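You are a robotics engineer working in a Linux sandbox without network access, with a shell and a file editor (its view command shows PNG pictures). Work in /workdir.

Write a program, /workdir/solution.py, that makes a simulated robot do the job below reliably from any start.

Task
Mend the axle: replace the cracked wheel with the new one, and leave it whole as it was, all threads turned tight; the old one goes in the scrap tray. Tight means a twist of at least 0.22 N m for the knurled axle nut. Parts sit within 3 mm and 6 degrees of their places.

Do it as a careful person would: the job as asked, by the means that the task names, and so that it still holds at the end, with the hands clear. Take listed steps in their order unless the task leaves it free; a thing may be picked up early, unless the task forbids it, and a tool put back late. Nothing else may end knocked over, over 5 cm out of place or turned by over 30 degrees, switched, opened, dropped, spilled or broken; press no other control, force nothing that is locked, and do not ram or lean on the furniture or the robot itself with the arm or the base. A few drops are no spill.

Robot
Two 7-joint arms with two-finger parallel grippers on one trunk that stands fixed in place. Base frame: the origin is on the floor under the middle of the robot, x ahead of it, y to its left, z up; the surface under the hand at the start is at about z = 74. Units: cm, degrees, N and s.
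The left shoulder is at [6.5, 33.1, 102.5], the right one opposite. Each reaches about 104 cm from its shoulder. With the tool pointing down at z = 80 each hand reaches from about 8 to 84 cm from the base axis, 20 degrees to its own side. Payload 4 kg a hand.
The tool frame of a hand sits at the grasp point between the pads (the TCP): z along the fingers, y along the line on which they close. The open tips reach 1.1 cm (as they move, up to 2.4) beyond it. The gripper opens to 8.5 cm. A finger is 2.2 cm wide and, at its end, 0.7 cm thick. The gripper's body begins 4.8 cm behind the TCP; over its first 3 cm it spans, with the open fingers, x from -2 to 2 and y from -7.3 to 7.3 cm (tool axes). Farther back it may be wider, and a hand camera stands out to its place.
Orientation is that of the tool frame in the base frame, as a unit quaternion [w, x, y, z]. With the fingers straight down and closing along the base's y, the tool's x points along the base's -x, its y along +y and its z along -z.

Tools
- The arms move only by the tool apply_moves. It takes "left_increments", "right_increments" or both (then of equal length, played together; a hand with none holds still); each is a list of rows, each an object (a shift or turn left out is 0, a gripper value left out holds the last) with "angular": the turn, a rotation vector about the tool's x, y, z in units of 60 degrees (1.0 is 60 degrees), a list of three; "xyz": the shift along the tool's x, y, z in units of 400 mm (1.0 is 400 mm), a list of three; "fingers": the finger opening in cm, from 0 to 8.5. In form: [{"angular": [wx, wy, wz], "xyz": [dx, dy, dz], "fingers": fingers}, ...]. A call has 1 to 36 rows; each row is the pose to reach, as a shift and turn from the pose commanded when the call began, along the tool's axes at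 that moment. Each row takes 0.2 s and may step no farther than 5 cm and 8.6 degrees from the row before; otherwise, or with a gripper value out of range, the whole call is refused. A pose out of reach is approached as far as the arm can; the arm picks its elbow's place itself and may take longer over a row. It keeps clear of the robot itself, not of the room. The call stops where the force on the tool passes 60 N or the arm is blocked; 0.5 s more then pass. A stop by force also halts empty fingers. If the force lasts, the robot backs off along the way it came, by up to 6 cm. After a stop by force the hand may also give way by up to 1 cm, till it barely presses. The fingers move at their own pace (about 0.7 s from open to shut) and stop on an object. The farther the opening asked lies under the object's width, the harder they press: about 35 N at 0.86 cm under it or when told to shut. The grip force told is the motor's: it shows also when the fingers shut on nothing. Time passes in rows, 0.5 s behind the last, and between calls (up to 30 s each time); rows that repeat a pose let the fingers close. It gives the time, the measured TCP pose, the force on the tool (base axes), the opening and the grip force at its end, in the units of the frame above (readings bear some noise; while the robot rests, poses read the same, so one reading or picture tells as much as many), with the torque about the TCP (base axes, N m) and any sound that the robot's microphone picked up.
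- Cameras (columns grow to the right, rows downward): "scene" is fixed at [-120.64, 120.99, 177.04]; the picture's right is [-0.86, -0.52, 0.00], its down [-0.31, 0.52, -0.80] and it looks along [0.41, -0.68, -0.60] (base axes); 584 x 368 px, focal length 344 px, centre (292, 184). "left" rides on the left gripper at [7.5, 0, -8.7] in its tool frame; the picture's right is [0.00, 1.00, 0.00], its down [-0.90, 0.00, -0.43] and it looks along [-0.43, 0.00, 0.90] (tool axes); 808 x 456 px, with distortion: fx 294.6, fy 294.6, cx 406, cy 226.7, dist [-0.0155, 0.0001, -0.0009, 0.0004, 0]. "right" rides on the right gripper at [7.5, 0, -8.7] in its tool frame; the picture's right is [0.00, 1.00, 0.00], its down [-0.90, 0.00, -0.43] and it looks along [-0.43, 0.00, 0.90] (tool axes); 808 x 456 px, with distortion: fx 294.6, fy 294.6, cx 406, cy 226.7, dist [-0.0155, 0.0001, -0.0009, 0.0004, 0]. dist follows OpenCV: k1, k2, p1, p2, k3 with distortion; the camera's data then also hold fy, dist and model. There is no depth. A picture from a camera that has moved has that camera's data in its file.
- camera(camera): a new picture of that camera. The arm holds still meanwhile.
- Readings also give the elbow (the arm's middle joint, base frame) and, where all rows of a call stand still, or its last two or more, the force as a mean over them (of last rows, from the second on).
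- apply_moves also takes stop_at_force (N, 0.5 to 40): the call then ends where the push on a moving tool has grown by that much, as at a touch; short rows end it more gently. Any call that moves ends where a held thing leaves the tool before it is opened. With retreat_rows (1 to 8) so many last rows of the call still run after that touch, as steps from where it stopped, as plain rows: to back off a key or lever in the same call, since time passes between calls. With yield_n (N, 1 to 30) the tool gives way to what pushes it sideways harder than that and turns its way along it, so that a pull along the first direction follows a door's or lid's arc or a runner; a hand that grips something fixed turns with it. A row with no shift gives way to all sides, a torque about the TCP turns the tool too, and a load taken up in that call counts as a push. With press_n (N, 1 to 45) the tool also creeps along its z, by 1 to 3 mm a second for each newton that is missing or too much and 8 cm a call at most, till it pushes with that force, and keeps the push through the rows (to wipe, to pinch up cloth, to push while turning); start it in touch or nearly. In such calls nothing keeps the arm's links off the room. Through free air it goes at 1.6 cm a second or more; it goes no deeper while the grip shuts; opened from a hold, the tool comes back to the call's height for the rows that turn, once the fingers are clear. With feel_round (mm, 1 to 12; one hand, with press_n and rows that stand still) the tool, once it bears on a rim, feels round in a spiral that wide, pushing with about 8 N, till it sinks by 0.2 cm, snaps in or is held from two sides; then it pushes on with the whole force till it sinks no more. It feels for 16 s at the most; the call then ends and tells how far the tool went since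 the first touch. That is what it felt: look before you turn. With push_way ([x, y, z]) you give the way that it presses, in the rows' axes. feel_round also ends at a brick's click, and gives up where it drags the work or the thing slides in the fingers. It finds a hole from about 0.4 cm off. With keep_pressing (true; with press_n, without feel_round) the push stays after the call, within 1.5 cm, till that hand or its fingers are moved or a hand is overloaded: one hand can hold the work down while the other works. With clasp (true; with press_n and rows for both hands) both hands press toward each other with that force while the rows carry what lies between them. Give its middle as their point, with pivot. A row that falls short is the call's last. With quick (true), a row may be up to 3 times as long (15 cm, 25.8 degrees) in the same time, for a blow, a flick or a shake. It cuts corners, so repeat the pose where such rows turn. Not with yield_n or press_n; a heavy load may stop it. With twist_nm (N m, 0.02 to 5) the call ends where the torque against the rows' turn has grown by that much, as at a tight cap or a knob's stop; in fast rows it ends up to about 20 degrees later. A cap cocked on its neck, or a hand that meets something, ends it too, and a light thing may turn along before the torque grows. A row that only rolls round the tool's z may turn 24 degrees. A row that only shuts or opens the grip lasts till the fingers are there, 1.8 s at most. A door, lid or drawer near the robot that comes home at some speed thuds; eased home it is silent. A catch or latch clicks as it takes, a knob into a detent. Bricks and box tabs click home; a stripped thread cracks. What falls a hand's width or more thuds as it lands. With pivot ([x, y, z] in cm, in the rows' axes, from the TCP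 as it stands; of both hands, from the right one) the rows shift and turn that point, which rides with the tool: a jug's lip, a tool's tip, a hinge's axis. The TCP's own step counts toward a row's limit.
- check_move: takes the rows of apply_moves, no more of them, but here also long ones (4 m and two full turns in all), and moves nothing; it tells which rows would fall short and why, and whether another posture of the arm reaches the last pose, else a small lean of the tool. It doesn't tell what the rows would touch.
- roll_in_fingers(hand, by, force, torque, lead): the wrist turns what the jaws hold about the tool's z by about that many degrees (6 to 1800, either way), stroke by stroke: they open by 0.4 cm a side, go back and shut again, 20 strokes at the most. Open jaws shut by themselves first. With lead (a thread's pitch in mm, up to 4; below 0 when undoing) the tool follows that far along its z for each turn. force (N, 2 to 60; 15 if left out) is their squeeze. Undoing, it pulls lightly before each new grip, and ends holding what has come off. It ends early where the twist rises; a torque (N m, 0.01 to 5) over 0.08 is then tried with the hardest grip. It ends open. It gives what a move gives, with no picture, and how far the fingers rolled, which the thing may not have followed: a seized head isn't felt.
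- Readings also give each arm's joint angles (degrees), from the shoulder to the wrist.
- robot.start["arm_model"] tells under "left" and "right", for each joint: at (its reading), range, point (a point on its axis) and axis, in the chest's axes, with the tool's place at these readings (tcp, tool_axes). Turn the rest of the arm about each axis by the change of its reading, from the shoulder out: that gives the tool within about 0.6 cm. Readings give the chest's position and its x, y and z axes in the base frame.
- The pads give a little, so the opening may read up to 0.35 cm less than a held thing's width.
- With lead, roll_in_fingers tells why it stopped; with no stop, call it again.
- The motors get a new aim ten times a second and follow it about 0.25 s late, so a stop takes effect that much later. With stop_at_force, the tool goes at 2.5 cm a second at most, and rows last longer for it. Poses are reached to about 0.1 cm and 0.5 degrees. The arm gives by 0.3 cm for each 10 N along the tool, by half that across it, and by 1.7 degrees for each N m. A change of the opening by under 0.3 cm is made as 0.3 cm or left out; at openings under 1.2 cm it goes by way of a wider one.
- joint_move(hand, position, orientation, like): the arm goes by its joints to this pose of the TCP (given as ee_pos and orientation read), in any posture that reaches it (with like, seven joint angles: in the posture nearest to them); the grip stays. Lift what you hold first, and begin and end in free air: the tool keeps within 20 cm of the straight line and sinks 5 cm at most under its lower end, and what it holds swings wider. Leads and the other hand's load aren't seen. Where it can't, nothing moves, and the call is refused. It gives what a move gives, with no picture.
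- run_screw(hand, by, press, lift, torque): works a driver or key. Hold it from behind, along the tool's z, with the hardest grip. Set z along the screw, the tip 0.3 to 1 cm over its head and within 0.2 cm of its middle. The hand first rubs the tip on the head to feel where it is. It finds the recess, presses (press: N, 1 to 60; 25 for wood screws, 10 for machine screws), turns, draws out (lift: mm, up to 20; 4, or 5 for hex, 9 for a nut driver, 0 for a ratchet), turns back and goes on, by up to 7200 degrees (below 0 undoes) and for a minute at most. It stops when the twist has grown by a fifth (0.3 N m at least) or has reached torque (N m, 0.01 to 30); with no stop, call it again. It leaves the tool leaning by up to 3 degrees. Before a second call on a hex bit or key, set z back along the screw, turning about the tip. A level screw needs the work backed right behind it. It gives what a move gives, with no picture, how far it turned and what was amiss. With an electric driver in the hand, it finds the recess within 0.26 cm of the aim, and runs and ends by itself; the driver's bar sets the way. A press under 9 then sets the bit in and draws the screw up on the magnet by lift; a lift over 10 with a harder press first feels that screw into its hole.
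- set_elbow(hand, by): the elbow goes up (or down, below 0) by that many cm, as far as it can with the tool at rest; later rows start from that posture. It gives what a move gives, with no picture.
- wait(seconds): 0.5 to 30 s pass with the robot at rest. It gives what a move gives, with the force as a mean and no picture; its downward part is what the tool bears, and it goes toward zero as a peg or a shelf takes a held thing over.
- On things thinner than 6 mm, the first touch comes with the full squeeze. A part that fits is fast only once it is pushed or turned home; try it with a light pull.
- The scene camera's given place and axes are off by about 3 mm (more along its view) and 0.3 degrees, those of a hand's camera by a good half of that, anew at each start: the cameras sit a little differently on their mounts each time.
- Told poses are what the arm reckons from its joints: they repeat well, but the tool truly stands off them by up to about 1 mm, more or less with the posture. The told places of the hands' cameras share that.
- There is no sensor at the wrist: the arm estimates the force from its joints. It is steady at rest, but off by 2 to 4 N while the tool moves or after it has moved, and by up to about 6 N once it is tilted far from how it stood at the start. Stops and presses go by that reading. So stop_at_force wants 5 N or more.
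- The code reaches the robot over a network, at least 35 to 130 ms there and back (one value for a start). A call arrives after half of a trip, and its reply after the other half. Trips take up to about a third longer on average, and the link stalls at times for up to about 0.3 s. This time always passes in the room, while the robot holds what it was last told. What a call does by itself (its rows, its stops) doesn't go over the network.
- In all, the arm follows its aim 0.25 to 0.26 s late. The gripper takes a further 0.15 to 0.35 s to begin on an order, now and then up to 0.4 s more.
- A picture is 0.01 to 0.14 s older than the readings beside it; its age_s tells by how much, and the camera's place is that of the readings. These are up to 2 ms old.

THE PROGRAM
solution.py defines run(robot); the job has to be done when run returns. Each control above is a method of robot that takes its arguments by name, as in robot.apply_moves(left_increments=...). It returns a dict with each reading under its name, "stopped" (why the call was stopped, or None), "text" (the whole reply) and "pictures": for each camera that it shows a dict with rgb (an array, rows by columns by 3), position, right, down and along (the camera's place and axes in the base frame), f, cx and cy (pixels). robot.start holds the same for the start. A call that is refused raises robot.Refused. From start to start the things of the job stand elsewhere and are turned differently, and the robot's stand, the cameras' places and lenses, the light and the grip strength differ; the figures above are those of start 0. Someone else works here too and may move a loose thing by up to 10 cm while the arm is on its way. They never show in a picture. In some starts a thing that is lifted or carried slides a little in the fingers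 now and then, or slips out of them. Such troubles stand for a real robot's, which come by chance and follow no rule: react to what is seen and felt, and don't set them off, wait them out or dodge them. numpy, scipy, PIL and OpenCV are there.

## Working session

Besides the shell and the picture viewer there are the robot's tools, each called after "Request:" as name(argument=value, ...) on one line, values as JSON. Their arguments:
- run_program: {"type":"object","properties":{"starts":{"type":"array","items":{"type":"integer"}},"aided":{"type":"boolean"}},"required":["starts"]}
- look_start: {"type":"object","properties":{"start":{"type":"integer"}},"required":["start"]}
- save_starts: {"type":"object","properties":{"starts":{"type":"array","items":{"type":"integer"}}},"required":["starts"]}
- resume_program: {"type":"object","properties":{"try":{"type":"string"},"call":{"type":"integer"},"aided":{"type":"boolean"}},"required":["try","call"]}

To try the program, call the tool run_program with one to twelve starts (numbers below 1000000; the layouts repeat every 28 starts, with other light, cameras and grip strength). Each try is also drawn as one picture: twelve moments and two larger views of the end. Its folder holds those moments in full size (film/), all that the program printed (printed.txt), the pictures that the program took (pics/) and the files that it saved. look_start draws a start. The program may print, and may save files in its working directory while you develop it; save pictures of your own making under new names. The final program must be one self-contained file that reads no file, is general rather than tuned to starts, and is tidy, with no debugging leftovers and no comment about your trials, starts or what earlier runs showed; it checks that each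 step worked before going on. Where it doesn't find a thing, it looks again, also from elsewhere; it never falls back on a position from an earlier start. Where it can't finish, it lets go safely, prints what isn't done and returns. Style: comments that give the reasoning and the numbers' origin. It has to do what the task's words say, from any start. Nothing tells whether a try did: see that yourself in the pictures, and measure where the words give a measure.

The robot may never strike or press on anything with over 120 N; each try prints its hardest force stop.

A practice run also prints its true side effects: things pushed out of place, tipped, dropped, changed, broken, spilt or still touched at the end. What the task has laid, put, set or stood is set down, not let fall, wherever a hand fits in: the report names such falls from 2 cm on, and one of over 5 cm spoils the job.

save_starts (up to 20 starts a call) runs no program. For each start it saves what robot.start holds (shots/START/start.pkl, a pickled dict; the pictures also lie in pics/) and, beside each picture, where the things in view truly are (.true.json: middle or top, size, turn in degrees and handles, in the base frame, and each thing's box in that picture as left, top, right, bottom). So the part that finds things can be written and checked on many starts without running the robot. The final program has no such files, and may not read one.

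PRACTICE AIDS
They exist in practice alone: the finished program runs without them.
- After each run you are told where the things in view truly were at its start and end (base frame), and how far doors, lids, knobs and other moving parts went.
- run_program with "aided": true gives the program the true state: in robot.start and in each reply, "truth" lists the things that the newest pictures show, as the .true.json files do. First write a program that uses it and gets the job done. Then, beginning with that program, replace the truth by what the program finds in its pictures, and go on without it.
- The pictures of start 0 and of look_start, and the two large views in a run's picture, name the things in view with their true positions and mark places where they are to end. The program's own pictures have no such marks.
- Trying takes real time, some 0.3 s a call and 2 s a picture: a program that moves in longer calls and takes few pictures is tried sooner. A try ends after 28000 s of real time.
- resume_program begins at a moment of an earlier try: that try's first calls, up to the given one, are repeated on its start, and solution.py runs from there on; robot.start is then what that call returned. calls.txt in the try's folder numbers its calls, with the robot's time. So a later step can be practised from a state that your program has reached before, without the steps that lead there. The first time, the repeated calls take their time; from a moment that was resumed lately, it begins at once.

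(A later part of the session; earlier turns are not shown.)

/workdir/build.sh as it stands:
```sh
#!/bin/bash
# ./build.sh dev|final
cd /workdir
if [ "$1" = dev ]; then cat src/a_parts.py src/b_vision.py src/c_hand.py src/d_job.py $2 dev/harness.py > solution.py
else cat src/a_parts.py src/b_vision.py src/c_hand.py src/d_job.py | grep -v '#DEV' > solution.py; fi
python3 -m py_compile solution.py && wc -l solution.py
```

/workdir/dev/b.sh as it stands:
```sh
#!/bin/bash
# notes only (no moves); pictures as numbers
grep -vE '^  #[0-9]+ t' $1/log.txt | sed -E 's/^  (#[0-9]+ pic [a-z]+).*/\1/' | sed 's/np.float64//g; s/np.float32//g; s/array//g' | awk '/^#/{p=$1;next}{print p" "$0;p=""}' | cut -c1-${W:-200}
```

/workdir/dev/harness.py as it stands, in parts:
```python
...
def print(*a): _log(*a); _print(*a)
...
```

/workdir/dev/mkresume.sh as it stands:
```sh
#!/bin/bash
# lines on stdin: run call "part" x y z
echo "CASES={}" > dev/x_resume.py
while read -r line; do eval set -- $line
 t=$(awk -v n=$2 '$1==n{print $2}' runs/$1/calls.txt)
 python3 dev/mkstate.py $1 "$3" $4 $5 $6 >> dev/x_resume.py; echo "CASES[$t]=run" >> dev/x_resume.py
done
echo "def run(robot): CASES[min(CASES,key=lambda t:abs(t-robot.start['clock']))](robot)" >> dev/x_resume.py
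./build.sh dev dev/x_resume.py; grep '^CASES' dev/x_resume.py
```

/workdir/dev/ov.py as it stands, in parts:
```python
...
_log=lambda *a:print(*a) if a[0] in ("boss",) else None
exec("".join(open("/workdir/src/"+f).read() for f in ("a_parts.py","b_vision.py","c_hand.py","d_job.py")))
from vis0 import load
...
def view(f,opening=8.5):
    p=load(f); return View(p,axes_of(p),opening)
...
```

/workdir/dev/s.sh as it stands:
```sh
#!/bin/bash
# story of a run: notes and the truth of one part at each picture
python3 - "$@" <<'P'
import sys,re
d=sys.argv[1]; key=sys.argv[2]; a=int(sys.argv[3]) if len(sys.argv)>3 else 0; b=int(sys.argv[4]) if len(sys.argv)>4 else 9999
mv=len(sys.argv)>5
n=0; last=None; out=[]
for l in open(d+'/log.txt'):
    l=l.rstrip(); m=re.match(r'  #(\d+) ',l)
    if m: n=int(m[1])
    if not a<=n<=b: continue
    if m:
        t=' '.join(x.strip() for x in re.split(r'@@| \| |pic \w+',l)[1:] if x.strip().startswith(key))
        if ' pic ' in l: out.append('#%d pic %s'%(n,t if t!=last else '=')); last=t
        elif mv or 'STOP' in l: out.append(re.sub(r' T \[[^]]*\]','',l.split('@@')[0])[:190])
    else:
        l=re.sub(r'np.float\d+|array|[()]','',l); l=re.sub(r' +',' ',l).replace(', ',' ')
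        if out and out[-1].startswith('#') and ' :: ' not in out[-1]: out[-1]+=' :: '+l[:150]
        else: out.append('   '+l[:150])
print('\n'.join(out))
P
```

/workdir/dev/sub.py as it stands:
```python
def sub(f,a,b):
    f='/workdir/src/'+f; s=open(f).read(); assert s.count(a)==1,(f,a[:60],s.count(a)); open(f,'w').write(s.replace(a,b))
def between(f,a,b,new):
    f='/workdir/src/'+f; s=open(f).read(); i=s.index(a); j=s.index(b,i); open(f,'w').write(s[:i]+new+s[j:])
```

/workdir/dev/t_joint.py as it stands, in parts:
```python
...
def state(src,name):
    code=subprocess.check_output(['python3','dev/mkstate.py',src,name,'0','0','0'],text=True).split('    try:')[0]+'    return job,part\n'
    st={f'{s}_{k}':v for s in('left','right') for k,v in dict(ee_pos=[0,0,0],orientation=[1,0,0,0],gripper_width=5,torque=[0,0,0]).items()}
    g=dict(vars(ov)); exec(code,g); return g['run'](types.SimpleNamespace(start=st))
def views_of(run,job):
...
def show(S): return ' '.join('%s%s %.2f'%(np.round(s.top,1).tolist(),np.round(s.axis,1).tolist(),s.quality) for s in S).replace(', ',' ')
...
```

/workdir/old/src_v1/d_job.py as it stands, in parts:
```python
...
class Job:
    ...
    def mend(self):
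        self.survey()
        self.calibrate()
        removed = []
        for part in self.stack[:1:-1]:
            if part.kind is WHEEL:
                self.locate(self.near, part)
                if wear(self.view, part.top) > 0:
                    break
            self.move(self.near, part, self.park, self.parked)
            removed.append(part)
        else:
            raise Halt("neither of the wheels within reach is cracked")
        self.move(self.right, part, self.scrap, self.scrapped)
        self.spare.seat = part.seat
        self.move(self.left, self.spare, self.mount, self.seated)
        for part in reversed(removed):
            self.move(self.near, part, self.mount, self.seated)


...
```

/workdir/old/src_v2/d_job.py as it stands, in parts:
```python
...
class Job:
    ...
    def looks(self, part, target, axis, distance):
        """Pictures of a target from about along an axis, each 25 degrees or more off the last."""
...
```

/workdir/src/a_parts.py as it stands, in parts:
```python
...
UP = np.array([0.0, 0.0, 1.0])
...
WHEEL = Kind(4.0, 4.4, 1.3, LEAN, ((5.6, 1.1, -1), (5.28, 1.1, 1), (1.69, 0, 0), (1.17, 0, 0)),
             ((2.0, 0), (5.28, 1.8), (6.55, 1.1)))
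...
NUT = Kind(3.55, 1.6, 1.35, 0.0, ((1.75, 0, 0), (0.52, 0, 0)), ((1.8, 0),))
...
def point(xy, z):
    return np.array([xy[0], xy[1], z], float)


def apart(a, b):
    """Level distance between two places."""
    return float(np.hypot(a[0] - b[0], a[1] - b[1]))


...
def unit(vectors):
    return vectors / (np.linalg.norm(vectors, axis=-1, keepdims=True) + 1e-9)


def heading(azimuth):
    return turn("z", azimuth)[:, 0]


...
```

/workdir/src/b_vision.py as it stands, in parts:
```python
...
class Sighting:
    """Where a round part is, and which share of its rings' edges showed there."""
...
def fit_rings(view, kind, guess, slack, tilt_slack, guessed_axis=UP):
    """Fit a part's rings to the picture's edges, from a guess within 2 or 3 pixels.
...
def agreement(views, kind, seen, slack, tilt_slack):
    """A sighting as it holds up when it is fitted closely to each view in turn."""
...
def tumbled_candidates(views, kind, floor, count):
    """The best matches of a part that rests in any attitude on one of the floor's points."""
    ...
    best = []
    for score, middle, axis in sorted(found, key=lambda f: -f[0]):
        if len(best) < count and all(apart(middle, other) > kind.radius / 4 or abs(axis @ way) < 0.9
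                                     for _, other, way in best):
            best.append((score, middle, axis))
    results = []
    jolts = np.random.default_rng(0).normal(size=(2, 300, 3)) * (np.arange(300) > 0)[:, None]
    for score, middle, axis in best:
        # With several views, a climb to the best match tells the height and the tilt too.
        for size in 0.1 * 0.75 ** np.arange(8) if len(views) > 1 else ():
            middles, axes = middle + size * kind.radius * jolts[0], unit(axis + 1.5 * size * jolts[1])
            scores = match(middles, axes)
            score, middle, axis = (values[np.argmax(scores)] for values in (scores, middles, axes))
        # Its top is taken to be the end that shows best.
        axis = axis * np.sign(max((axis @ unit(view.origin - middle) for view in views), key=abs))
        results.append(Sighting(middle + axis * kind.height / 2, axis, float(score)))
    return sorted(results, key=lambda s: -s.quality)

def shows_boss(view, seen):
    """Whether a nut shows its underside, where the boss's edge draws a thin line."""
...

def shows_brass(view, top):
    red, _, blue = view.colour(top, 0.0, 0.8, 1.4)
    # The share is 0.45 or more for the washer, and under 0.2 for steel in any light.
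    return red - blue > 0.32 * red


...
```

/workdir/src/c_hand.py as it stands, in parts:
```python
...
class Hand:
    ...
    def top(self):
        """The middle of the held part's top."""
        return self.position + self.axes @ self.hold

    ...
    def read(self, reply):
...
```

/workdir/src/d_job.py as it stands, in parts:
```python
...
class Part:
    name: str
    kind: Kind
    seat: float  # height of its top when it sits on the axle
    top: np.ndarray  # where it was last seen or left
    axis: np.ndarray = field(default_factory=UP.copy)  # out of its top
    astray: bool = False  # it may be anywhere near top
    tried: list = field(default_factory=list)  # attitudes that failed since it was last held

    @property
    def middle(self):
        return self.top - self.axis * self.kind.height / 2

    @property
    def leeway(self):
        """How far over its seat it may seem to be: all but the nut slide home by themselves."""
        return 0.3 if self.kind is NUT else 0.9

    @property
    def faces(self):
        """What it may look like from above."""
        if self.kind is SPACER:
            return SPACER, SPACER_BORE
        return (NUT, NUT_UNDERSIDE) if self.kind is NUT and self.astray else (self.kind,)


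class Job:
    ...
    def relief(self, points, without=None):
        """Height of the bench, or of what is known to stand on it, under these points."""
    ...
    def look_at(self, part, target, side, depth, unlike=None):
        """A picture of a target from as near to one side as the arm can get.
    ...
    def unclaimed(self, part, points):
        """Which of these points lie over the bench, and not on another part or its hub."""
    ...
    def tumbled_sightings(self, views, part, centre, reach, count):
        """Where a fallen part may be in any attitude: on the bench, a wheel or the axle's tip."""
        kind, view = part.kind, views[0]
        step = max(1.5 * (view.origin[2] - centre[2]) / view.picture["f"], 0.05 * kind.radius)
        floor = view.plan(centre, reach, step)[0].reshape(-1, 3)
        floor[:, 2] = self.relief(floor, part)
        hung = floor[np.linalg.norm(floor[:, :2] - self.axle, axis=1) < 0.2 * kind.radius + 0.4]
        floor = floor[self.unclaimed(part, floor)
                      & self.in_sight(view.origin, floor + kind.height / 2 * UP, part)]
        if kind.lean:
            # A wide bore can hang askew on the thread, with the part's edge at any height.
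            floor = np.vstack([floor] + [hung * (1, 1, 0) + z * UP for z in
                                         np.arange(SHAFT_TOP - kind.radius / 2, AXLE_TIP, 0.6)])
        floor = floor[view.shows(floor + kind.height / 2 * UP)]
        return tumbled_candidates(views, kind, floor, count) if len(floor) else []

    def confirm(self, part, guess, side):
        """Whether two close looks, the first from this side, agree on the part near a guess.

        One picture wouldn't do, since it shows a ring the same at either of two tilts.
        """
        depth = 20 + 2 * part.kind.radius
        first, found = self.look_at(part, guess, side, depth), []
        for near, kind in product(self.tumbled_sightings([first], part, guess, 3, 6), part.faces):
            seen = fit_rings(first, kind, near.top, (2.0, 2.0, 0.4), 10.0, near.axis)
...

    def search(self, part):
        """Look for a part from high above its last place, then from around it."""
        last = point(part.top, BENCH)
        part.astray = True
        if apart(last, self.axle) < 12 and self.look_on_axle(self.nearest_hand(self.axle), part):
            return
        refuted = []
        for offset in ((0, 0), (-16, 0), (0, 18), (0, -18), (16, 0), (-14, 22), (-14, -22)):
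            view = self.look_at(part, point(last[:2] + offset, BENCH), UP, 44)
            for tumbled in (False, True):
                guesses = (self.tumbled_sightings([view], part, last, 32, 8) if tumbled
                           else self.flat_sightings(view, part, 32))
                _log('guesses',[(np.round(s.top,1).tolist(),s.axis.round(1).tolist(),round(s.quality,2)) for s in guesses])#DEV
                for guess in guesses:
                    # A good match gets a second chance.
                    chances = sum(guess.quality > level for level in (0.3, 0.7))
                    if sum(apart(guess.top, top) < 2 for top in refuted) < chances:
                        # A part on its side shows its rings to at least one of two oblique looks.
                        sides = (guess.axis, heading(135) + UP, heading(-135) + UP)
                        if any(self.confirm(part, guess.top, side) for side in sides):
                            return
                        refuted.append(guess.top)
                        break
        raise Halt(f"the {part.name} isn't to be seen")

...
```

```bash
cd /workdir; cp -r src old/src_v3; python3 - <<'E'
import sys; sys.path.insert(0,'dev')
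from sub import *
between('d_job.py','    def confirm(self, part, guess, side):','    def search(self, part):','''    def rings_near(self, part, guess, first):
        """The part near a guess as this view and a second one agree on its rings, or None.

        One picture wouldn't do, since it shows a ring the same at either of two tilts.
        """
        found = []
        for near, kind in product(self.tumbled_sightings([first], part, guess, 3, 6), part.faces):
            seen = fit_rings(first, kind, near.top, (2.0, 2.0, 0.4), 10.0, near.axis)
            # Seen nearly edge-on, rings fit any straight edge.
            if (seen.quality > 0.65 and seen.axis @ unit(first.origin - seen.top) > 0.5
                    and self.unclaimed(part, seen.top)):
                found.append((kind, seen))
        _log('confirm',guess.round(1),'eye',unit(first.origin-guess).round(2),'->',[(np.round(s.top,2).tolist(),s.axis.round(2).tolist(),round(s.quality,2)) for _,s in sorted(found,key=lambda s:-s[1].quality)[:3]])#DEV
        if not found:
            return None
        _, best = max(found, key=lambda pair: pair[1].quality)
        views = (self.look_at(part, best.top, best.axis, part.close, unlike=first), first)
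        best = max((agreement(views, kind, seen, 0.3, 3.0) for kind, seen in found),
                   key=lambda s: s.quality)
        # Most things come to lie flat, so that is believed where it fits nearly as well.
        middle = best.top - best.axis * part.kind.height / 2
        level = Sighting(point(middle, self.relief(middle, part) + part.kind.height), UP, 0.0)
        level = max((agreement(views, kind, level, 0.02, 0.1) for kind in part.faces),
                    key=lambda s: s.quality)
        _log('agreed',best.top.round(2),best.axis.round(2),round(best.quality,2),'level',level.top.round(2),round(level.quality,2))#DEV
        if level.quality > best.quality - 0.08:
            best = level
        if best.quality < 0.72 or not self.unclaimed(part, best.top):
            return None
        return right_way_up(views, part.kind, best)

    def confirm(self, part, guess):
        """The part as close looks show it near a guess, or None."""
        views = []
        # A part on its side shows its rings to at least one of two oblique looks.
        for side in (guess.axis, heading(135) + UP, heading(-135) + UP):
            views.append(self.look_at(part, guess.top, side, part.close))
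            seen = self.rings_near(part, guess.top, views[-1])
            if seen:
                return seen
        # Where its rings are dim or partly hidden, its outline in all three views has to do.
        found = self.tumbled_sightings(views, part, guess.top, 3, 4)
        _log('joint',[(np.round(s.top,2).tolist(),s.axis.round(2).tolist(),round(s.quality,2)) for s in found])#DEV
        # Chance edges reach 0.12 and the shaft's shoulder 0.21; a wheel's outline may
        # borrow half of its edges from another wheel.
        least = 0.45 if part.kind is WHEEL else 0.25
        return next((right_way_up(views, part.kind, seen) for seen in found
                     if seen.quality > least and self.unclaimed(part, seen.top)), None)

''')
sub('d_job.py','''                    if sum(apart(guess.top, top) < 2 for top in refuted) < chances:
                        # A part on its side shows its rings to at least one of two oblique looks.
                        sides = (guess.axis, heading(135) + UP, heading(-135) + UP)
                        if any(self.confirm(part, guess.top, side) for side in sides):
                            return
''','''                    if sum(apart(guess.top, top) < max(2, part.kind.radius) for top in refuted) < chances:
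                        seen = self.confirm(part, guess)
                        if seen:
                            part.top, part.axis, part.astray = seen.top, seen.axis, False
                            return
''')
sub('d_job.py','''    @property
    def faces(self):''','''    @property
    def close(self):
        """The camera's distance for a close look at it."""
        return 20 + 2 * self.kind.radius

    @property
    def faces(self):''')
sub('b_vision.py','''def shows_brass(view, top):''','''def right_way_up(views, kind, seen):
    """A sighting by the part's true top: a nut may show its underside."""
    if kind is NUT and any(shows_boss(view, seen) for view in views
                           if seen.axis @ unit(view.origin - seen.top) > 0.5):
        return Sighting(seen.top - seen.axis * NUT.height, -seen.axis, seen.quality)
    return seen


def shows_brass(view, top):''')
E
python3 - <<'E'
import re
s=open('/workdir/dev/t_joint.py').read()
print(open('/workdir/dev/ov.py').read())
E
./build.sh dev; python3 dev/t_joint.py c 111
```

```text
import sys,time,pickle; sys.path.insert(0,'/workdir/dev')
_log=lambda *a:print(*a) if a[0] in ("boss",) else None
exec("".join(open("/workdir/src/"+f).read() for f in ("a_parts.py","b_vision.py","c_hand.py","d_job.py")))
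from vis0 import load
from tile import tile
def axes_of(p):
    s,c=0.4308,0.9024
    x=-c*p['down']-s*p['along']; z=-s*p['down']+c*p['along']
    return np.stack([x,p['right'],z],1)
def view(f,opening=8.5):
    p=load(f); return View(p,axes_of(p),opening)
def tcp(v): return v.origin-v.tool_axes@CAMERA_MOUNT
def draw(v,kind,S,size=240,zoom=None,centre=None):
    c=v.project((S[0].top if S else centre)[None])[0]
    d=np.linalg.norm((S[0].top if S else centre)-v.origin)
    half=max(20,int(kind.radius*1.5/d*295))
    z=size/half
    M=np.array([[z,0,size-z*c[0]],[0,z,size-z*c[1]]])
    im=cv2.warpAffine(np.ascontiguousarray(v.picture['rgb'][:,:,::-1]),M,(2*size,2*size),flags=cv2.INTER_CUBIC)
    im=(255*(im/255.)**0.7).astype(np.uint8)
    for k,s in enumerate(S[:1]):
        for r,dd,_ in kind.rings:
            P=circle(s.top,s.axis,r,dd); sh=v.shows(P)
            for q,o in zip(v.project(P),sh):
                q=M@[q[0],q[1],1]
                cv2.circle(im,(int(round(q[0])),int(round(q[1]))),1,(0,0,255) if o else (255,0,0),-1)
    if S: cv2.putText(im,'%.2f %s t%.1f'%(S[0].quality,np.round(S[0].top,2),tilt_of(S[0].axis)),(2,14),0,0.5,(0,255,0),1)
    return im

def P(run,n,opening=5.6):
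    p,t=pickle.load(open(f'/workdir/runs/{run}/v{n:03d}.pkl','rb')); p['rgb']=cv2.imdecode(p['rgb'],-1)
    for k in ('position','right','down','along'): p[k]=np.array(p[k],float)
    v=View(p,axes_of(p),opening); v.truth=t; return v

1531 solution.py
== 027_start111
(61.0, 0.1, 99.3) [9, 11, 13] 1.6s [61.7 0.3 97.2][0.3 -0.4 0.8] 0.52 [61.7 0.2 97.3][0.3 -0.4 0.8] 0.52
(58.9, 18.6, 82.7) [21, 23, 25] 0.7s [59.6 20.0 78.5][-0.2 -0.0 1.0] 0.66 [59.1 19.3 79.7][-0.1 -0.1 1.0] 0.47
(66.1, 15.9, 78.4) [32, 35, 38] 0.9s [61.1 20.3 82.4][0.4 0.3 0.9] 0.31 [60.7 19.8 83.6][-0.3 -0.1 1.0] 0.26
(58.7, 1.0, 91.8) [45, 47, 49] 1.5s [59.6 3.1 87.7][-0.1 -0.1 1.0] 0.35 [61.4 -0.1 97.3][0.4 -0.4 0.8] 0.32
(55.9, 18.7, 83.6) [53, 55, 57] 0.8s [57.7 18.3 81.5][0.0 0.0 1.0] 0.60 [56.5 17.4 83.4][0.1 0.1 1.0] 0.54
```

```bash
cd /workdir; W=230 dev/b.sh runs/027_start111 | head -50; tail -3 runs/027_start111/printed.txt
```

```text
#2 axle fits [([-0.0, -0.04, 2.81], 0.29), ([-0.0, 0.0, 5.03], 0.28), ([0.0, -0.01, 4.55], 0.28), ([0.0, -0.01, 4.74], 0.28)]
 on axle top wheel None
#6 flat top wheel []
 guesses []
 guesses [([61.0, 0.1, 99.3], [0.5, -0.5, 0.7], (0.71)), ([60.0, 1.5, 97.2], [-0.9, 0.0, 0.5], (0.64)), ([58.4, -0.1, 100.5], [-0.7, 0.0, 0.7], (0.53)), ([59.5, -1.2, 100.5], [0.3, -0.7, 0.7], (0.52)), ([61.2, 1.1, 96.7], [-0.0, -
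#9 confirm [61.   0.1 99.3] [ 0.5  -0.5   0.71] eye [-0.03  0.    1.  ] -> []
#11 confirm [61.   0.1 99.3] [-0.71  0.71  1.  ] eye [-0.5   0.47  0.72] -> []
#13 confirm [61.   0.1 99.3] [-0.71 -0.71  1.  ] eye [-0.57 -0.35  0.74] -> []
#16 flat top wheel []
 guesses []
 guesses [([67.8, -33.2, 78.8], [0.0, 0.0, 1.0], (0.28)), ([55.3, -0.3, 90.4], [0.1, -0.2, 1.0], (0.23)), ([23.9, -18.3, 80.1], [-0.4, 0.2, 0.9], (0.22)), ([56.7, 17.2, 81.5], [-0.3, 0.0, 1.0], (0.21)), ([66.3, -31.0, 81.0], [-0.5
#19 flat top wheel [([59.99, 19.97, 78.38], 0.79, 2.1)]
 guesses []
 guesses [([58.9, 18.6, 82.7], [0.0, 0.5, 0.9], (0.53)), ([58.8, 18.3, 83.6], [-0.5, 0.5, 0.7], (0.44)), ([59.3, 15.9, 83.6], [-0.7, 0.0, 0.7], (0.39)), ([60.2, 15.4, 81.5], [0.1, -0.2, 1.0], (0.38)), ([59.7, 15.6, 81.5], [-0.3, 0
#21 confirm [58.9 18.6 82.7] [0.   0.5  0.87] eye [0.21 0.46 0.86] -> []
#23 confirm [58.9 18.6 82.7] [-0.71  0.71  1.  ] eye [-0.36  0.62  0.7 ] -> []
#25 confirm [58.9 18.6 82.7] [-0.71 -0.71  1.  ] eye [-0.45 -0.49  0.74] -> []
#29 flat top wheel []
 guesses []
 guesses [([66.1, 15.9, 78.4], [0.0, 0.0, 1.0], (0.47)), ([68.9, 16.1, 81.0], [0.5, -0.5, 0.7], (0.46)), ([61.2, 1.3, 96.1], [0.4, -0.3, 0.9], (0.46)), ([62.6, 5.1, 90.9], [-0.3, -0.4, 0.9], (0.46)), ([62.4, 3.2, 91.4], [-0.5, -0.
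#32 confirm [66.1 15.9 78.4] [0. 0. 1.] eye [-0.02  0.02  1.  ] -> []
#35 confirm [66.1 15.9 78.4] [-0.71  0.71  1.  ] eye [-0.35  0.63  0.69] -> []
#38 confirm [66.1 15.9 78.4] [-0.71 -0.71  1.  ] eye [-0.46 -0.49  0.74] -> []
#42 flat top wheel []
 guesses []
 guesses [([58.7, 1.0, 91.8], [0.5, 0.5, 0.7], (0.46)), ([60.7, -0.3, 91.8], [0.5, 0.5, 0.7], (0.4)), ([51.2, 3.4, 81.3], [0.7, 0.6, 0.5], (0.38)), ([49.4, 1.6, 81.0], [-0.0, -0.7, 0.7], (0.34)), ([63.2, 13.6, 84.6], [-0.4, -0.7, 
#45 confirm [58.7  1.  91.8] [0.5  0.5  0.71] eye [0.17 0.49 0.86] -> []
#47 confirm [58.7  1.  91.8] [-0.71  0.71  1.  ] eye [-0.5   0.48  0.72] -> []
#49 confirm [58.7  1.  91.8] [-0.71 -0.71  1.  ] eye [-0.44 -0.56  0.71] -> []
#51 flat top wheel [([59.83, 20.11, 78.12], 0.67, 1.2)]
 guesses []
 guesses [([55.9, 18.7, 83.6], [-0.5, -0.5, 0.7], (0.76)), ([56.3, 19.7, 82.7], [-0.4, 0.2, 0.9], (0.75)), ([55.4, 19.5, 83.9], [-0.9, 0.0, 0.5], (0.69)), ([57.3, 19.1, 82.7], [-0.0, -0.5, 0.9], (0.67)), ([57.9, 19.3, 81.5], [0.1,
#53 confirm [55.9 18.7 83.6] [-0.5  -0.5   0.71] eye [-0.46 -0.49  0.74] -> []
#55 confirm [55.9 18.7 83.6] [-0.71  0.71  1.  ] eye [-0.35  0.63  0.69] -> []
#57 confirm [55.9 18.7 83.6] [-0.71 -0.71  1.  ] eye [-0.46 -0.49  0.74] -> []
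#61 flat top wheel [([59.98, 20.33, 78.32], 0.72, 1.1)]
 guesses []
 guesses [([58.4, -0.8, 89.7], [-0.3, 0.0, 1.0], (0.44)), ([58.2, -2.3, 89.7], [0.1, -0.2, 1.0], (0.38)), ([55.7, -4.0, 91.6], [-0.4, -0.3, 0.9], (0.36)), ([58.4, 16.9, 81.5], [-0.3, 0.0, 1.0], (0.34)), ([57.0, 13.8, 82.2], [-0.1,
#63 confirm [58.2 -2.3 89.7] [ 0.13 -0.22  0.97] eye [ 0.32 -0.37  0.87] -> [([61.94, 0.2, 97.55], [0.48, -0.44, 0.76], 0.82)]
#66 agreed [61.92  0.18 97.48] [ 0.46 -0.47  0.75] 0.79 level [60.83  1.26 93.2 ] 0.26
 lay_out left 0.47 [6.201e+01 8.000e-02 9.885e+01] [ 0.  0. -1.] [-0.72 -0.7   0.  ] [5.6, (41.29386180534315), ([ 0.46499336, -0.46829091,  0.75132203])]
#86 flat top wheel [([50.22, -19.01, 78.41], 0.97, 0.4)]
 recovered
recovered
calls 86 real 134
```

```bash
cd /workdir; python3 - <<'E'
import sys; sys.path.insert(0,'dev')
from sub import *
sub('b_vision.py','''        # With several views, a climb to the best match tells the height and the tilt too.
        for size in 0.1 * 0.75 ** np.arange(8) if len(views) > 1 else ():''','''        # With several views or a large part, a climb to the best match tells its height too.
        for size in 0.1 * 0.75 ** np.arange(8) if len(views) > 1 or kind is WHEEL else ():''')
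sub('d_job.py','''        # Where its rings are dim or partly hidden, its outline in all three views has to do.
''','''        if part.kind is WHEEL:
            return None
        # Where small rings are dim or partly hidden, the outline in all three views has to do.
''')
sub('d_job.py','''        # Chance edges reach 0.12 and the shaft's shoulder 0.21; a wheel's outline may
        # borrow half of its edges from another wheel.
        least = 0.45 if part.kind is WHEEL else 0.25
''','''        # Chance edges reach 0.12, and the shaft's shoulder 0.21.
''')
sub('d_job.py','seen.quality > least and','seen.quality > 0.25 and')
sub('d_job.py','''        return tumbled_candidates(views, kind, floor, count) if len(floor) else []''','''        found = tumbled_candidates(views, kind, floor, count) if len(floor) else []
        return [seen for seen in found if self.unclaimed(part, seen.top)]''')
sub('d_job.py','''        return next((right_way_up(views, part.kind, seen) for seen in found
                     if seen.quality > 0.25 and self.unclaimed(part, seen.top)), None)
''','''        return right_way_up(views, part.kind, found[0]) if found and found[0].quality > 0.25 else None
''')
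E
cat > dev/t_hung.py <<'E'
import sys; sys.path.insert(0,'/workdir/dev')
from t_joint import *
job,part=state('024_start111','top wheel'); G,W=views_of('027_start111',job)
for n,v in W[:7]:
    t=time.time(); S=job.tumbled_sightings([v],part,point((55,-8),74),32,8); print('wide',n,'%.1fs'%(time.time()-t),show(S[:4]))
for g,vs in G:
    for n,v in vs:
        S=job.tumbled_sightings([v],part,np.array(g),3,6)
        F=sorted([fit_rings(v,WHEEL,s.top,(2,2,0.4),10.,s.axis) for s in S],key=lambda s:-s.quality)
        print(g,n,show(S[:2]),'=>',show(F[:2]))
E
python3 dev/t_hung.py
```

```text
wide 6 2.1s [59.1 0.8 97.4][-0.9 -0.1 0.5] 0.82 [61.6 -0.1 98.0][0.4 -0.5 0.8] 0.81 [61.6 0.0 97.9][0.4 -0.5 0.8] 0.81 [59.0 0.7 97.6][-0.9 -0.0 0.5] 0.80
wide 16 2.0s [67.5 -33.3 78.8][0.0 -0.1 1.0] 0.30 [56.5 18.3 80.7][-0.4 0.1 0.9] 0.24 [52.9 -0.2 91.7][0.1 0.1 1.0] 0.24 [23.8 -18.2 79.6][-0.4 0.3 0.9] 0.23
wide 19 2.1s [58.6 19.2 84.3][-0.3 0.3 0.9] 0.75 [59.8 19.0 82.9][0.2 -0.2 1.0] 0.73 [58.3 17.9 84.5][-0.3 -0.6 0.8] 0.65 [58.6 15.8 84.0][-0.7 0.1 0.7] 0.41
wide 29 2.1s [63.5 6.4 90.1][0.1 -0.3 0.9] 0.58 [66.4 16.4 77.9][0.1 -0.0 1.0] 0.56 [63.5 6.8 89.9][-0.1 -0.3 1.0] 0.54 [61.7 1.1 96.1][0.5 -0.3 0.8] 0.51
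wide 42 2.0s [58.1 -1.2 91.1][0.1 -0.9 0.5] 0.50 [49.8 1.7 80.1][-0.1 -0.8 0.6] 0.48 [51.4 3.6 79.7][0.7 0.4 0.5] 0.44 [51.1 3.8 79.2][0.7 0.4 0.5] 0.44
wide 51 2.0s [56.1 18.7 82.7][-0.4 -0.5 0.8] 0.77 [54.3 19.2 84.8][-0.7 -0.4 0.6] 0.77 [56.1 18.7 82.7][-0.4 -0.5 0.8] 0.77 [56.3 20.0 82.8][-0.3 0.3 0.9] 0.77
wide 61 2.1s [58.1 -1.2 89.7][-0.2 0.0 1.0] 0.52 [55.4 -4.1 90.6][-0.4 -0.3 0.9] 0.52 [56.4 -3.3 88.7][-0.3 -0.6 0.8] 0.52 [56.1 -4.4 90.0][-0.5 -0.9 -0.1] 0.46
(61.0, 0.1, 99.3) 9 [60.2 1.6 99.5][-0.5 0.4 0.8] 0.86 [61.9 0.1 99.2][0.4 -0.4 0.8] 0.85 => [61.9 0.1 97.7][0.5 -0.5 0.8] 0.75 [61.9 0.1 98.3][0.5 -0.5 0.7] 0.72
(61.0, 0.1, 99.3) 11 [60.4 2.5 100.6][0.1 -0.1 1.0] 0.29 [58.6 3.4 99.6][-0.6 0.8 0.0] 0.29 => [59.0 1.8 97.8][-0.6 0.8 0.0] 0.34 [57.3 -0.6 93.0][-0.7 -0.0 0.7] 0.33
(61.0, 0.1, 99.3) 13 [61.7 0.1 97.2][0.3 -0.5 0.8] 0.66 [59.5 0.8 96.7][-1.0 0.0 0.1] 0.66 => [61.9 0.2 97.1][0.3 -0.5 0.8] 0.50 [59.7 0.9 96.3][-1.0 0.1 0.1] 0.50
(58.9, 18.6, 82.7) 21 [64.0 20.7 80.2][0.7 0.4 0.6] 0.43 [61.9 20.3 84.2][-0.5 0.4 0.7] 0.29 => [61.9 20.3 84.2][-0.6 0.4 0.7] 0.41 [57.1 19.9 79.6][0.1 -0.4 0.9] 0.33
(58.9, 18.6, 82.7) 23 [57.3 24.9 81.5][-0.4 0.9 0.1] 0.77 [57.2 24.3 85.2][-0.1 0.4 0.9] 0.56 => [57.5 24.8 81.4][-0.4 0.9 0.1] 0.53 [57.7 24.0 84.1][-0.1 0.7 0.7] 0.43
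(58.9, 18.6, 82.7) 25 [56.8 17.2 83.5][0.0 0.1 1.0] 0.77 [56.3 16.8 84.5][0.0 0.1 1.0] 0.76 => [56.8 17.1 83.6][0.1 0.1 1.0] 0.47 [55.7 15.7 82.7][-0.6 -0.8 0.1] 0.32
(66.1, 15.9, 78.4) 32 [60.8 20.3 84.0][-0.3 0.1 1.0] 0.71 [60.8 20.3 83.8][-0.2 0.1 1.0] 0.71 => [60.1 20.1 82.3][-0.3 -0.1 1.0] 0.47 [60.8 20.4 83.6][-0.3 0.1 1.0] 0.39
(66.1, 15.9, 78.4) 35 [62.2 14.5 77.3][-0.1 0.1 1.0] 0.28 [70.2 20.8 81.4][0.2 0.8 0.5] 0.21 => [64.8 13.5 79.8][-1.0 0.2 0.1] 0.31 [62.2 14.5 77.3][-0.1 0.1 1.0] 0.28
(66.1, 15.9, 78.4) 38 [68.5 13.2 81.6][-0.2 -0.8 0.6] 0.23 [68.3 16.2 81.2][-0.8 0.1 0.6] 0.21 => [67.0 14.2 80.7][-0.8 -0.5 0.3] 0.18 [68.1 15.3 80.1][-0.7 -0.5 0.4] 0.17
(58.7, 1.0, 91.8) 45 [61.5 2.8 100.1][0.4 -0.3 0.9] 0.49 [60.9 5.5 99.4][-0.2 1.0 0.2] 0.48 => [60.3 0.8 97.7][0.3 -0.3 0.9] 0.40 [60.7 2.2 96.4][-0.3 0.9 0.0] 0.39
(58.7, 1.0, 91.8) 47 [58.1 4.7 90.0][-0.0 0.1 1.0] 0.61 [57.9 4.9 90.4][-0.0 0.1 1.0] 0.60 => [55.4 6.2 91.1][-0.7 0.6 0.3] 0.46 [58.3 4.6 89.8][-0.1 0.1 1.0] 0.39
(58.7, 1.0, 91.8) 49 [59.4 0.4 95.9][-1.0 -0.2 0.0] 0.67 [62.1 0.8 96.0][0.3 -0.6 0.8] 0.65 => [56.9 -2.9 88.8][-0.1 -0.7 0.7] 0.46 [59.5 0.5 95.8][-1.0 -0.2 0.1] 0.43
(55.9, 18.7, 83.6) 53 [54.7 15.5 83.0][-0.6 -0.8 0.1] 0.75 [54.2 15.2 83.6][-0.6 -0.8 0.1] 0.73 => [55.4 17.1 83.0][-0.3 -0.1 1.0] 0.32 [55.0 16.9 83.8][-0.3 -0.0 1.0] 0.32
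(55.9, 18.7, 83.6) 55 [55.3 24.6 84.1][-0.8 0.6 0.3] 0.57 [56.2 24.5 85.8][0.0 0.3 0.9] 0.56 => [58.0 23.4 83.1][-0.0 0.6 0.8] 0.42 [56.0 23.9 82.9][-0.6 0.7 0.4] 0.40
(55.9, 18.7, 83.6) 57 [57.4 18.0 82.0][0.1 0.0 1.0] 0.81 [55.4 16.1 82.2][-0.7 -0.7 0.1] 0.78 => [57.4 18.1 81.9][0.1 0.1 1.0] 0.39 [55.4 16.1 82.2][-0.7 -0.7 0.1] 0.34
(58.2, -2.3, 89.7) 63 [62.1 -0.2 98.0][0.5 -0.4 0.8] 0.81 [62.1 -0.2 98.0][0.5 -0.4 0.8] 0.81 => [61.9 0.2 97.4][0.5 -0.5 0.8] 0.96 [61.9 0.2 97.4][0.5 -0.5 0.8] 0.95
```

```bash
cd /workdir; dev/mkresume.sh < dev/cases.txt
```

```text
1608 solution.py
CASES={}
CASES[384.8]=run
CASES[563.8]=run
CASES[979.1]=run
CASES[194.3]=run
CASES[289.7]=run
```

Request:
resume_program(try="024_start127", call=444, aided=true)

```text
start 127: the program ran to its end; ended at 1361 s after 150 calls; force stops 0; side effects: none; picture: runs/031_start127/film.png
truly, at the start (base frame, cm): wheel middle [60.0, -3.0, 77.8], turned -90.0 degrees; wheel middle [68.4, 14.6, 76.2], turned -143.0 degrees; wheel middle [60.0, -3.0, 91.0], turned -90.0 degrees; knurled axle nut middle [60.0, -3.0, 94.5], turned -90.0 degrees; cracked wheel middle [60.0, -3.0, 84.4], turned -90.0 degrees; scrap tray top [61.3, -32.3, 74.4], turned -114.0 degrees
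truly, at the end (base frame, cm): wheel middle [60.0, -3.0, 77.8], turned -90.0 degrees; wheel middle [68.4, 14.6, 76.2], turned -143.0 degrees; axle spacer middle [48.7, -19.9, 75.1], turned 22.0 degrees; wheel middle [28.5, 30.1, 76.2], turned -4.0 degrees; brass axle washer middle [43.0, 9.0, 74.2], turned 176.0 degrees; knurled axle nut middle [41.3, -0.7, 74.8], turned -157.0 degrees; cracked wheel middle [60.0, -3.0, 84.4], turned -90.0 degrees; scrap tray top [61.3, -32.3, 74.4], turned -114.0 degrees; scrap tray middle [61.3, -32.3, 75.4], turned -114.0 degrees; blue clutch puck middle [55.5, 50.3, 75.9], turned -180.0 degrees; red clutch puck middle [55.5, 55.1, 75.9], turned -180.0 degrees; blue clutch puck middle [55.5, 45.5, 75.9], turned -180.0 degrees; blue clutch puck middle [55.5, 59.9, 75.9], turned -180.0 degrees; red clutch puck middle [55.5, 64.7, 75.9], turned -180.0 degrees; red clutch puck middle [55.5, 69.5, 75.9], turned -180.0 degrees; knurled clutch nut middle [66.0, 58.0, 74.8], turned -90.0 degrees
upper spacer: the fingers missed it
upper spacer: the fingers missed it
recovered
calls 150 real 227
```

```bash
cd /workdir; dev/s.sh runs/031_start127 spacer 0 150 | cut -c1-260
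```

```text
#3 pic spacer [60.0, -3.0, 81.1] t0 spacer [63.8, -3.5, 86.3] t90 :: axle fits [[0.01 -0.02 0.29] 0.56 [0.02 -0.02 3.3] 0.55 [0.0 -0.04 0.41] 0.53 [0.0 0.02 1.81] 0.53]
   on axle upper spacer None
#5 pic = :: flat upper spacer [[61.4 -2.51 76.2] 0.66 0.1 [68.68 16.06 76.2] 0.6 0.0]
   guesses []
   guesses [[59.8 -3.4 95.1] [-0.0 -0.5 0.9] 0.58 [59.9 -3.4 95.1] [-0.3 -0.7 0.7] 0.55 [59.9 -3.6 95.0] [0.1 -0.2 1.0] 0.54 [63.8 -3.6 87.5] [-0.3 -0.4 
#7 pic = :: confirm [59.8 -3.4 95.1] eye [-0. -0.41 0.91] -> []
#9 pic = :: confirm [59.8 -3.4 95.1] eye [-0.41 0.58 0.7 ] -> []
#11 pic = :: confirm [59.8 -3.4 95.1] eye [-0.52 -0.45 0.73] -> [[58.41 -2.05 95.81] [-0.69 0.28 0.67] 0.7 [59.3 -3.22 94.8] [-0.84 0.3 0.45] 0.66]
#13 pic = :: agreed [58.45 -2.02 95.75] [-0.7 0.28 0.66] 0.35 level [59.19 -2.35 95.4 ] 0.32
   joint [[63.21 -4.09 87.64] [0.06 0.26 0.96] 0.3 [63.2 -4.09 87.65] [0.06 0.25 0.97] 0.29 [63.33 -3.93 87.96] [0.13 0.05 0.99] 0.29 [58.97 -3.81 95.62]
   lay_out right 2.42 [63.26 -4.38 88.13] [-0.05 0. -1. ] [-0.05 -1. 0. ] [4.6 0.0 [0.05677238 0.25894698 0.96422163]]
   upper spacer: the fingers missed it
#25 pic spacer [60.0, -3.0, 81.1] t0 spacer [63.3, -4.4, 86.3] t90 :: axle fits [[-0.01 0.01 4.49] 0.54 [0.0 -0.04 0.23] 0.53 [0.02 -0.01 5.13] 0.52 [0.03 -0.02 3.3] 0.52]
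   on axle upper spacer None
#27 pic = :: flat upper spacer [[68.44 15.79 76.2] 0.65 0.0 [69.16 15.66 76.2] 0.62 0.0 [68.75 16.1 76.2] 0.57 0.0 [41.4 -0.86 76.2] 0.55 0.0]
   guesses []
   guesses [[63.4 -4.3 87.3] [-0.3 0.0 1.0] 0.58 [63.1 -5.3 86.3] [-0.5 -0.9 -0.0] 0.55 [63.4 -4.3 87.3] [0.1 -0.2 1.0] 0.55 [63.4 -4.2 87.5] [0.0 0.5 0.
#30 pic = :: confirm [63.4 -4.3 87.3] eye [-0.34 -0.01 0.94] -> []
#33 pic = :: confirm [63.4 -4.3 87.3] eye [-0.38 0.6 0.7 ] -> []
#36 pic = :: confirm [63.4 -4.3 87.3] eye [-0.53 -0.43 0.73] -> []
   joint [[62.96 -4.63 87.56] [-0.42 -0.4 0.81] 0.36 [62.93 -4.65 87.56] [-0.54 -0.28 0.8] 0.36 [63.38 -4.32 87.19] [-0.06 0.17 0.98] 0.34 [63.12 -4.55 8
   lay_out right 3.86 [64.32 -3.74 88.22] [ 0. 0. -1.] [ 0.45 -0.89 0. ] [4.6 -34.6120914562558 [-0.42476817 -0.40143405 0.8114325 ]]
   upper spacer: the fingers missed it
#52 pic spacer [60.0, -3.0, 81.1] t0 spacer [62.9, -4.8, 86.3] t90 :: axle fits [[0.02 -0.02 3.18] 0.54 [0.03 -0.03 3.29] 0.52 [0.01 -0.03 0.22] 0.5 [-0.0 0.01 5.36] 0.49]
   on axle upper spacer None
#54 pic = :: flat upper spacer [[68.42 15.92 76.2] 0.61 0.0 [69.18 15.85 76.2] 0.59 0.0 [68.81 16.2 76.2] 0.58 0.0 [68.49 15.72 76.2] 0.57 0.0]
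   guesses []
   guesses [[62.6 -5.6 86.3] [-0.7 -0.7 -0.0] 0.55 [63.1 -4.6 87.3] [0.1 0.2 1.0] 0.55 [62.9 -4.9 87.3] [-0.3 0.0 1.0] 0.52 [62.9 -4.7 87.5] [-0.4 -0.3 0
#57 pic = :: confirm [62.6 -5.6 86.3] eye [-0.7 -0.4 0.59] -> []
#60 pic = :: confirm [62.6 -5.6 86.3] eye [-0.65 0.28 0.71] -> []
#64 pic = :: confirm [62.6 -5.6 86.3] eye [-0.54 -0.43 0.73] -> []
   joint [[62.49 -5.11 87.45] [-0.1 -0.2 0.97] 0.24 [62.46 -5.15 87.51] [-0.09 -0.2 0.98] 0.24 [62.02 -5.51 87.15] [-0.64 -0.59 0.49] 0.23 [62.74 -5.12 8
#67 pic = :: flat upper spacer [[43.08 8.62 76.2] 0.69 0.1 [43.08 8.63 76.2] 0.67 0.1 [69.68 -4.86 76.2] 0.63 0.1]
   guesses []
   guesses [[62.9 -5.0 87.2] [-0.7 -0.6 0.5] 0.49 [63.2 -5.0 87.5] [0.0 0.5 0.9] 0.48 [63.3 -4.9 87.3] [-0.3 0.0 1.0] 0.48 [62.9 -4.9 87.4] [-0.7 0.0 0.7
#70 pic spacer [62.9, -4.8, 86.3] t90 :: flat upper spacer [[69.49 15.21 76.2] 0.57 0.0 [70.25 14.69 76.2] 0.67 0.1 [69.82 14.3 76.2] 0.6 0.0 [69.9 15.22 76.2] 0.58 0.1]
   guesses []
   guesses [[32.9 22.7 76.6] [0.3 -0.7 0.7] 0.23 [32.8 22.8 76.5] [0.1 0.2 1.0] 0.22 [32.9 22.7 76.7] [0.4 -0.3 0.9] 0.21 [51.2 22.8 76.6] [0.7 0.0 0.7] 
#73 pic = :: flat upper spacer [[68.16 17.43 76.2] 0.72 0.0 [67.62 17.3 76.2] 0.67 0.0 [67.71 17.43 76.2] 0.63 0.0 [68.18 16.59 76.2] 0.59 0.1]
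   guesses []
   guesses [[64.0 -6.1 87.0] [0.0 0.0 1.0] 0.32 [71.5 -28.2 76.6] [0.0 0.0 1.0] 0.28 [57.2 -22.4 77.1] [-0.4 0.2 0.9] 0.28 [64.4 -6.8 88.0] [-0.3 0.0 1.0
#75 pic = :: flat upper spacer [[69.22 15.08 76.2] 0.55 0.0 [68.98 16.13 76.2] 0.65 0.0 [68.86 14.95 76.2] 0.56 0.1]
   guesses []
   guesses [[63.1 -4.8 87.2] [-0.9 0.0 0.5] 0.35 [63.0 -5.0 87.4] [-0.5 -0.5 0.7] 0.35 [59.5 -3.3 97.2] [-0.7 -0.6 0.5] 0.32 [63.0 -4.8 87.5] [-0.5 0.0 0
#77 pic = :: confirm [59.5 -3.3 97.2] eye [-0.51 -0.45 0.73] -> [[62.78 -4.72 87.35] [0.11 0.25 0.96] 0.77 [62.12 -5.5 87.29] [-0.23 0.01 0.97] 0.71 [61.99 -5.51 8
#79 pic = :: agreed [62.03 -5.52 87.35] [-0.56 -0.57 0.6 ] 0.69 level [62.63 -4.86 87. ] 0.5
#82 pic = :: confirm [59.5 -3.3 97.2] eye [-0.41 0.58 0.71] -> []
#84 pic = :: confirm [59.5 -3.3 97.2] eye [-0.52 -0.45 0.73] -> [[62.92 -4.84 87.23] [0.18 0.18 0.97] 0.76 [62.06 -5.49 87.24] [-0.24 0.08 0.97] 0.74 [61.98 -5.53 
#86 pic = :: agreed [62.91 -4.82 87.29] [0.2 0.2 0.96] 0.65 level [62.72 -4.92 87. ] 0.58
   joint [[62.74 -5.0 87.39] [-0.16 0.31 0.94] 0.34 [62.71 -5.02 87.42] [-0.14 0.29 0.95] 0.34 [62.57 -5.06 87.51] [-0.06 0.36 0.93] 0.33 [62.55 -5.03 87
   lay_out right 2.26 [62.92 -5.34 87.91] [ 0. 0. -1.] [-0.75 -0.66 0. ] [4.6 -20.050694816017604 [-0.16282925 0.31215226 0.93597414]]
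  #100 t1237 r n13 {'stop_at_force': 6.0} [49.68, -19.85, 77.19] F [0.1, -1.5, 1.5] w 2.96 g 34.0 J [6, 54, -18, 80, 14, 67, -11] STOP stopped in row 13 (right hand): the force on the tool c
  #101 t1238 r n3 {'stop_at_force': 6.0} [49.69, -19.84, 77.19] F [0.5, -1.5, 1.6] w 2.96 g 33.7 J [6, 54, -18, 80, 14, 67, -11] STOP stopped in row 3 (right hand): the force on the tool cha
#108 pic spacer [48.1, -20.1, 75.5] t90 :: flat upper spacer [[48.11 -20.45 76.2] 0.56 0.0 [48.44 -20.55 76.2] 0.59 0.1]
#111 pic = :: flat upper spacer [[65.92 -2.39 76.2] 0.63 0.0 [64.13 2.67 76.2] 0.56 0.0]
   guesses []
   guesses [[48.1 -20.2 76.6] [0.3 -0.7 0.7] 0.54 [48.2 -20.1 76.6] [-0.3 0.7 0.7] 0.51 [48.0 -20.0 76.6] [0.0 0.7 0.7] 0.49 [48.3 -20.2 76.6] [-0.0 -0.7
#114 pic = :: confirm [ 48.1 -20.2 76.6] eye [ 0.14 -0.7 0.71] -> [[48.65 -22.35 76.46] [-0.28 -0.0 0.96] 0.68]
#118 pic = :: agreed [ 48.67 -22.25 76.49] [-0.27 -0. 0.96] 0.12 level [ 48.87 -22.08 76.2 ] 0.11
#122 pic = :: confirm [ 48.1 -20.2 76.6] eye [-0.46 0.48 0.75] -> []
#126 pic = :: confirm [ 48.1 -20.2 76.6] eye [-0.29 -0.65 0.7 ] -> [[47.99 -21.44 75.52] [-0.23 -0.97 0.0] 0.65 [48.09 -20.16 76.44] [-0.16 0.27 0.95] 0.65]
#130 pic spacer [60.0, -3.0, 81.1] t0 spacer [48.1, -20.1, 75.5] t90 :: agreed [ 48.1 -20.17 76.37] [-0.14 0.26 0.96] 0.51 level [ 48.2 -20.48 76.2 ] 0.54
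   joint [[47.08 -20.48 75.59] [-0.96 -0.27 0.03] 0.54 [48.23 -20.04 76.35] [-0.17 -0.03 0.99] 0.36 [48.23 -20.02 76.35] [-0.17 -0.03 0.98] 0.35 [48.41 -
   lay_out right 2.24 [ 49.95 -19.61 76.66] [-0.4 -0.13 -0.91] [ 0.3 -0.95 0. ] [4.6 66.70262276144665 [ 0.96147362 0.27328778 -0.02970297]]
  #143 t1339 r n13 {'stop_at_force': 6.0} [48.02, -19.76, 77.46] F [-0.3, -2.0, 5.2] w 2.96 g 33.7 J [93, 84, 66, 141, 18, -36, -107] STOP stopped in row 13 (right hand): the force on the to
#150 pic spacer [48.7, -19.9, 75.1] t180 :: flat upper spacer [[48.69 -19.92 76.19] 0.91 0.0 [48.69 -19.92 76.2] 0.59 0.1]
   recovered
```

Request:
resume_program(try="024_start111", call=236, aided=true)

```text
start 111: the program ran to its end; ended at 753 s after 68 calls; force stops 0; side effects: none; picture: runs/032_start111/film.png
truly, at the start (base frame, cm): wheel middle [60.0, 2.0, 77.8], turned -90.0 degrees; wheel middle [59.8, 20.1, 76.2], turned -9.0 degrees; wheel middle [60.0, 2.0, 91.0], turned -90.0 degrees; brass axle washer middle [60.0, 2.0, 93.4], turned -90.0 degrees; knurled axle nut middle [60.0, 2.0, 94.5], turned -90.0 degrees; cracked wheel middle [60.0, 2.0, 84.4], turned -90.0 degrees; scrap tray top [74.1, -30.9, 74.4], turned -98.0 degrees
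truly, at the end (base frame, cm): wheel middle [60.0, 2.0, 77.8], turned -90.0 degrees; wheel middle [59.8, 20.1, 76.2], turned -9.0 degrees; axle spacer middle [60.0, 2.0, 87.7], turned -89.0 degrees; wheel middle [60.8, 1.1, 95.7], turned -92.0 degrees; brass axle washer middle [42.9, 20.6, 74.2], turned 96.0 degrees; knurled axle nut middle [40.1, 7.6, 74.8], turned -109.0 degrees; cracked wheel middle [60.0, 2.0, 84.4], turned -89.0 degrees; scrap tray top [74.1, -30.9, 74.4], turned -98.0 degrees
HALT the top wheel isn't to be seen
calls 68 real 129
```

Request:
resume_program(try="024_start135", call=57, aided=true)

```text
start 135: the program ran to its end; ended at 298 s after 44 calls; force stops 0; side effects: none; picture: runs/033_start135/film.png
truly, at the start (base frame, cm): wheel middle [60.0, 2.0, 77.8], turned -90.0 degrees; wheel middle [61.3, 25.9, 76.2], turned 63.0 degrees; wheel middle [60.0, 2.0, 91.0], turned -90.0 degrees; brass axle washer middle [60.0, 2.0, 93.4], turned -90.0 degrees; knurled axle nut middle [60.0, 2.0, 94.5], turned -90.0 degrees; cracked wheel middle [60.0, 2.0, 84.4], turned -90.0 degrees; scrap tray top [64.3, -27.2, 74.4], turned -85.0 degrees
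truly, at the end (base frame, cm): wheel middle [60.0, 2.0, 77.8], turned -90.0 degrees; wheel middle [61.3, 25.9, 76.2], turned 63.0 degrees; wheel middle [60.0, 2.0, 91.0], turned -89.0 degrees; knurled axle nut middle [38.9, -0.9, 74.8], turned -93.0 degrees; cracked wheel middle [60.0, 2.0, 84.4], turned -89.0 degrees; scrap tray top [64.3, -27.2, 74.4], turned -85.0 degrees; scrap tray middle [64.3, -27.2, 75.4], turned -85.0 degrees
recovered
calls 44 real 63
```

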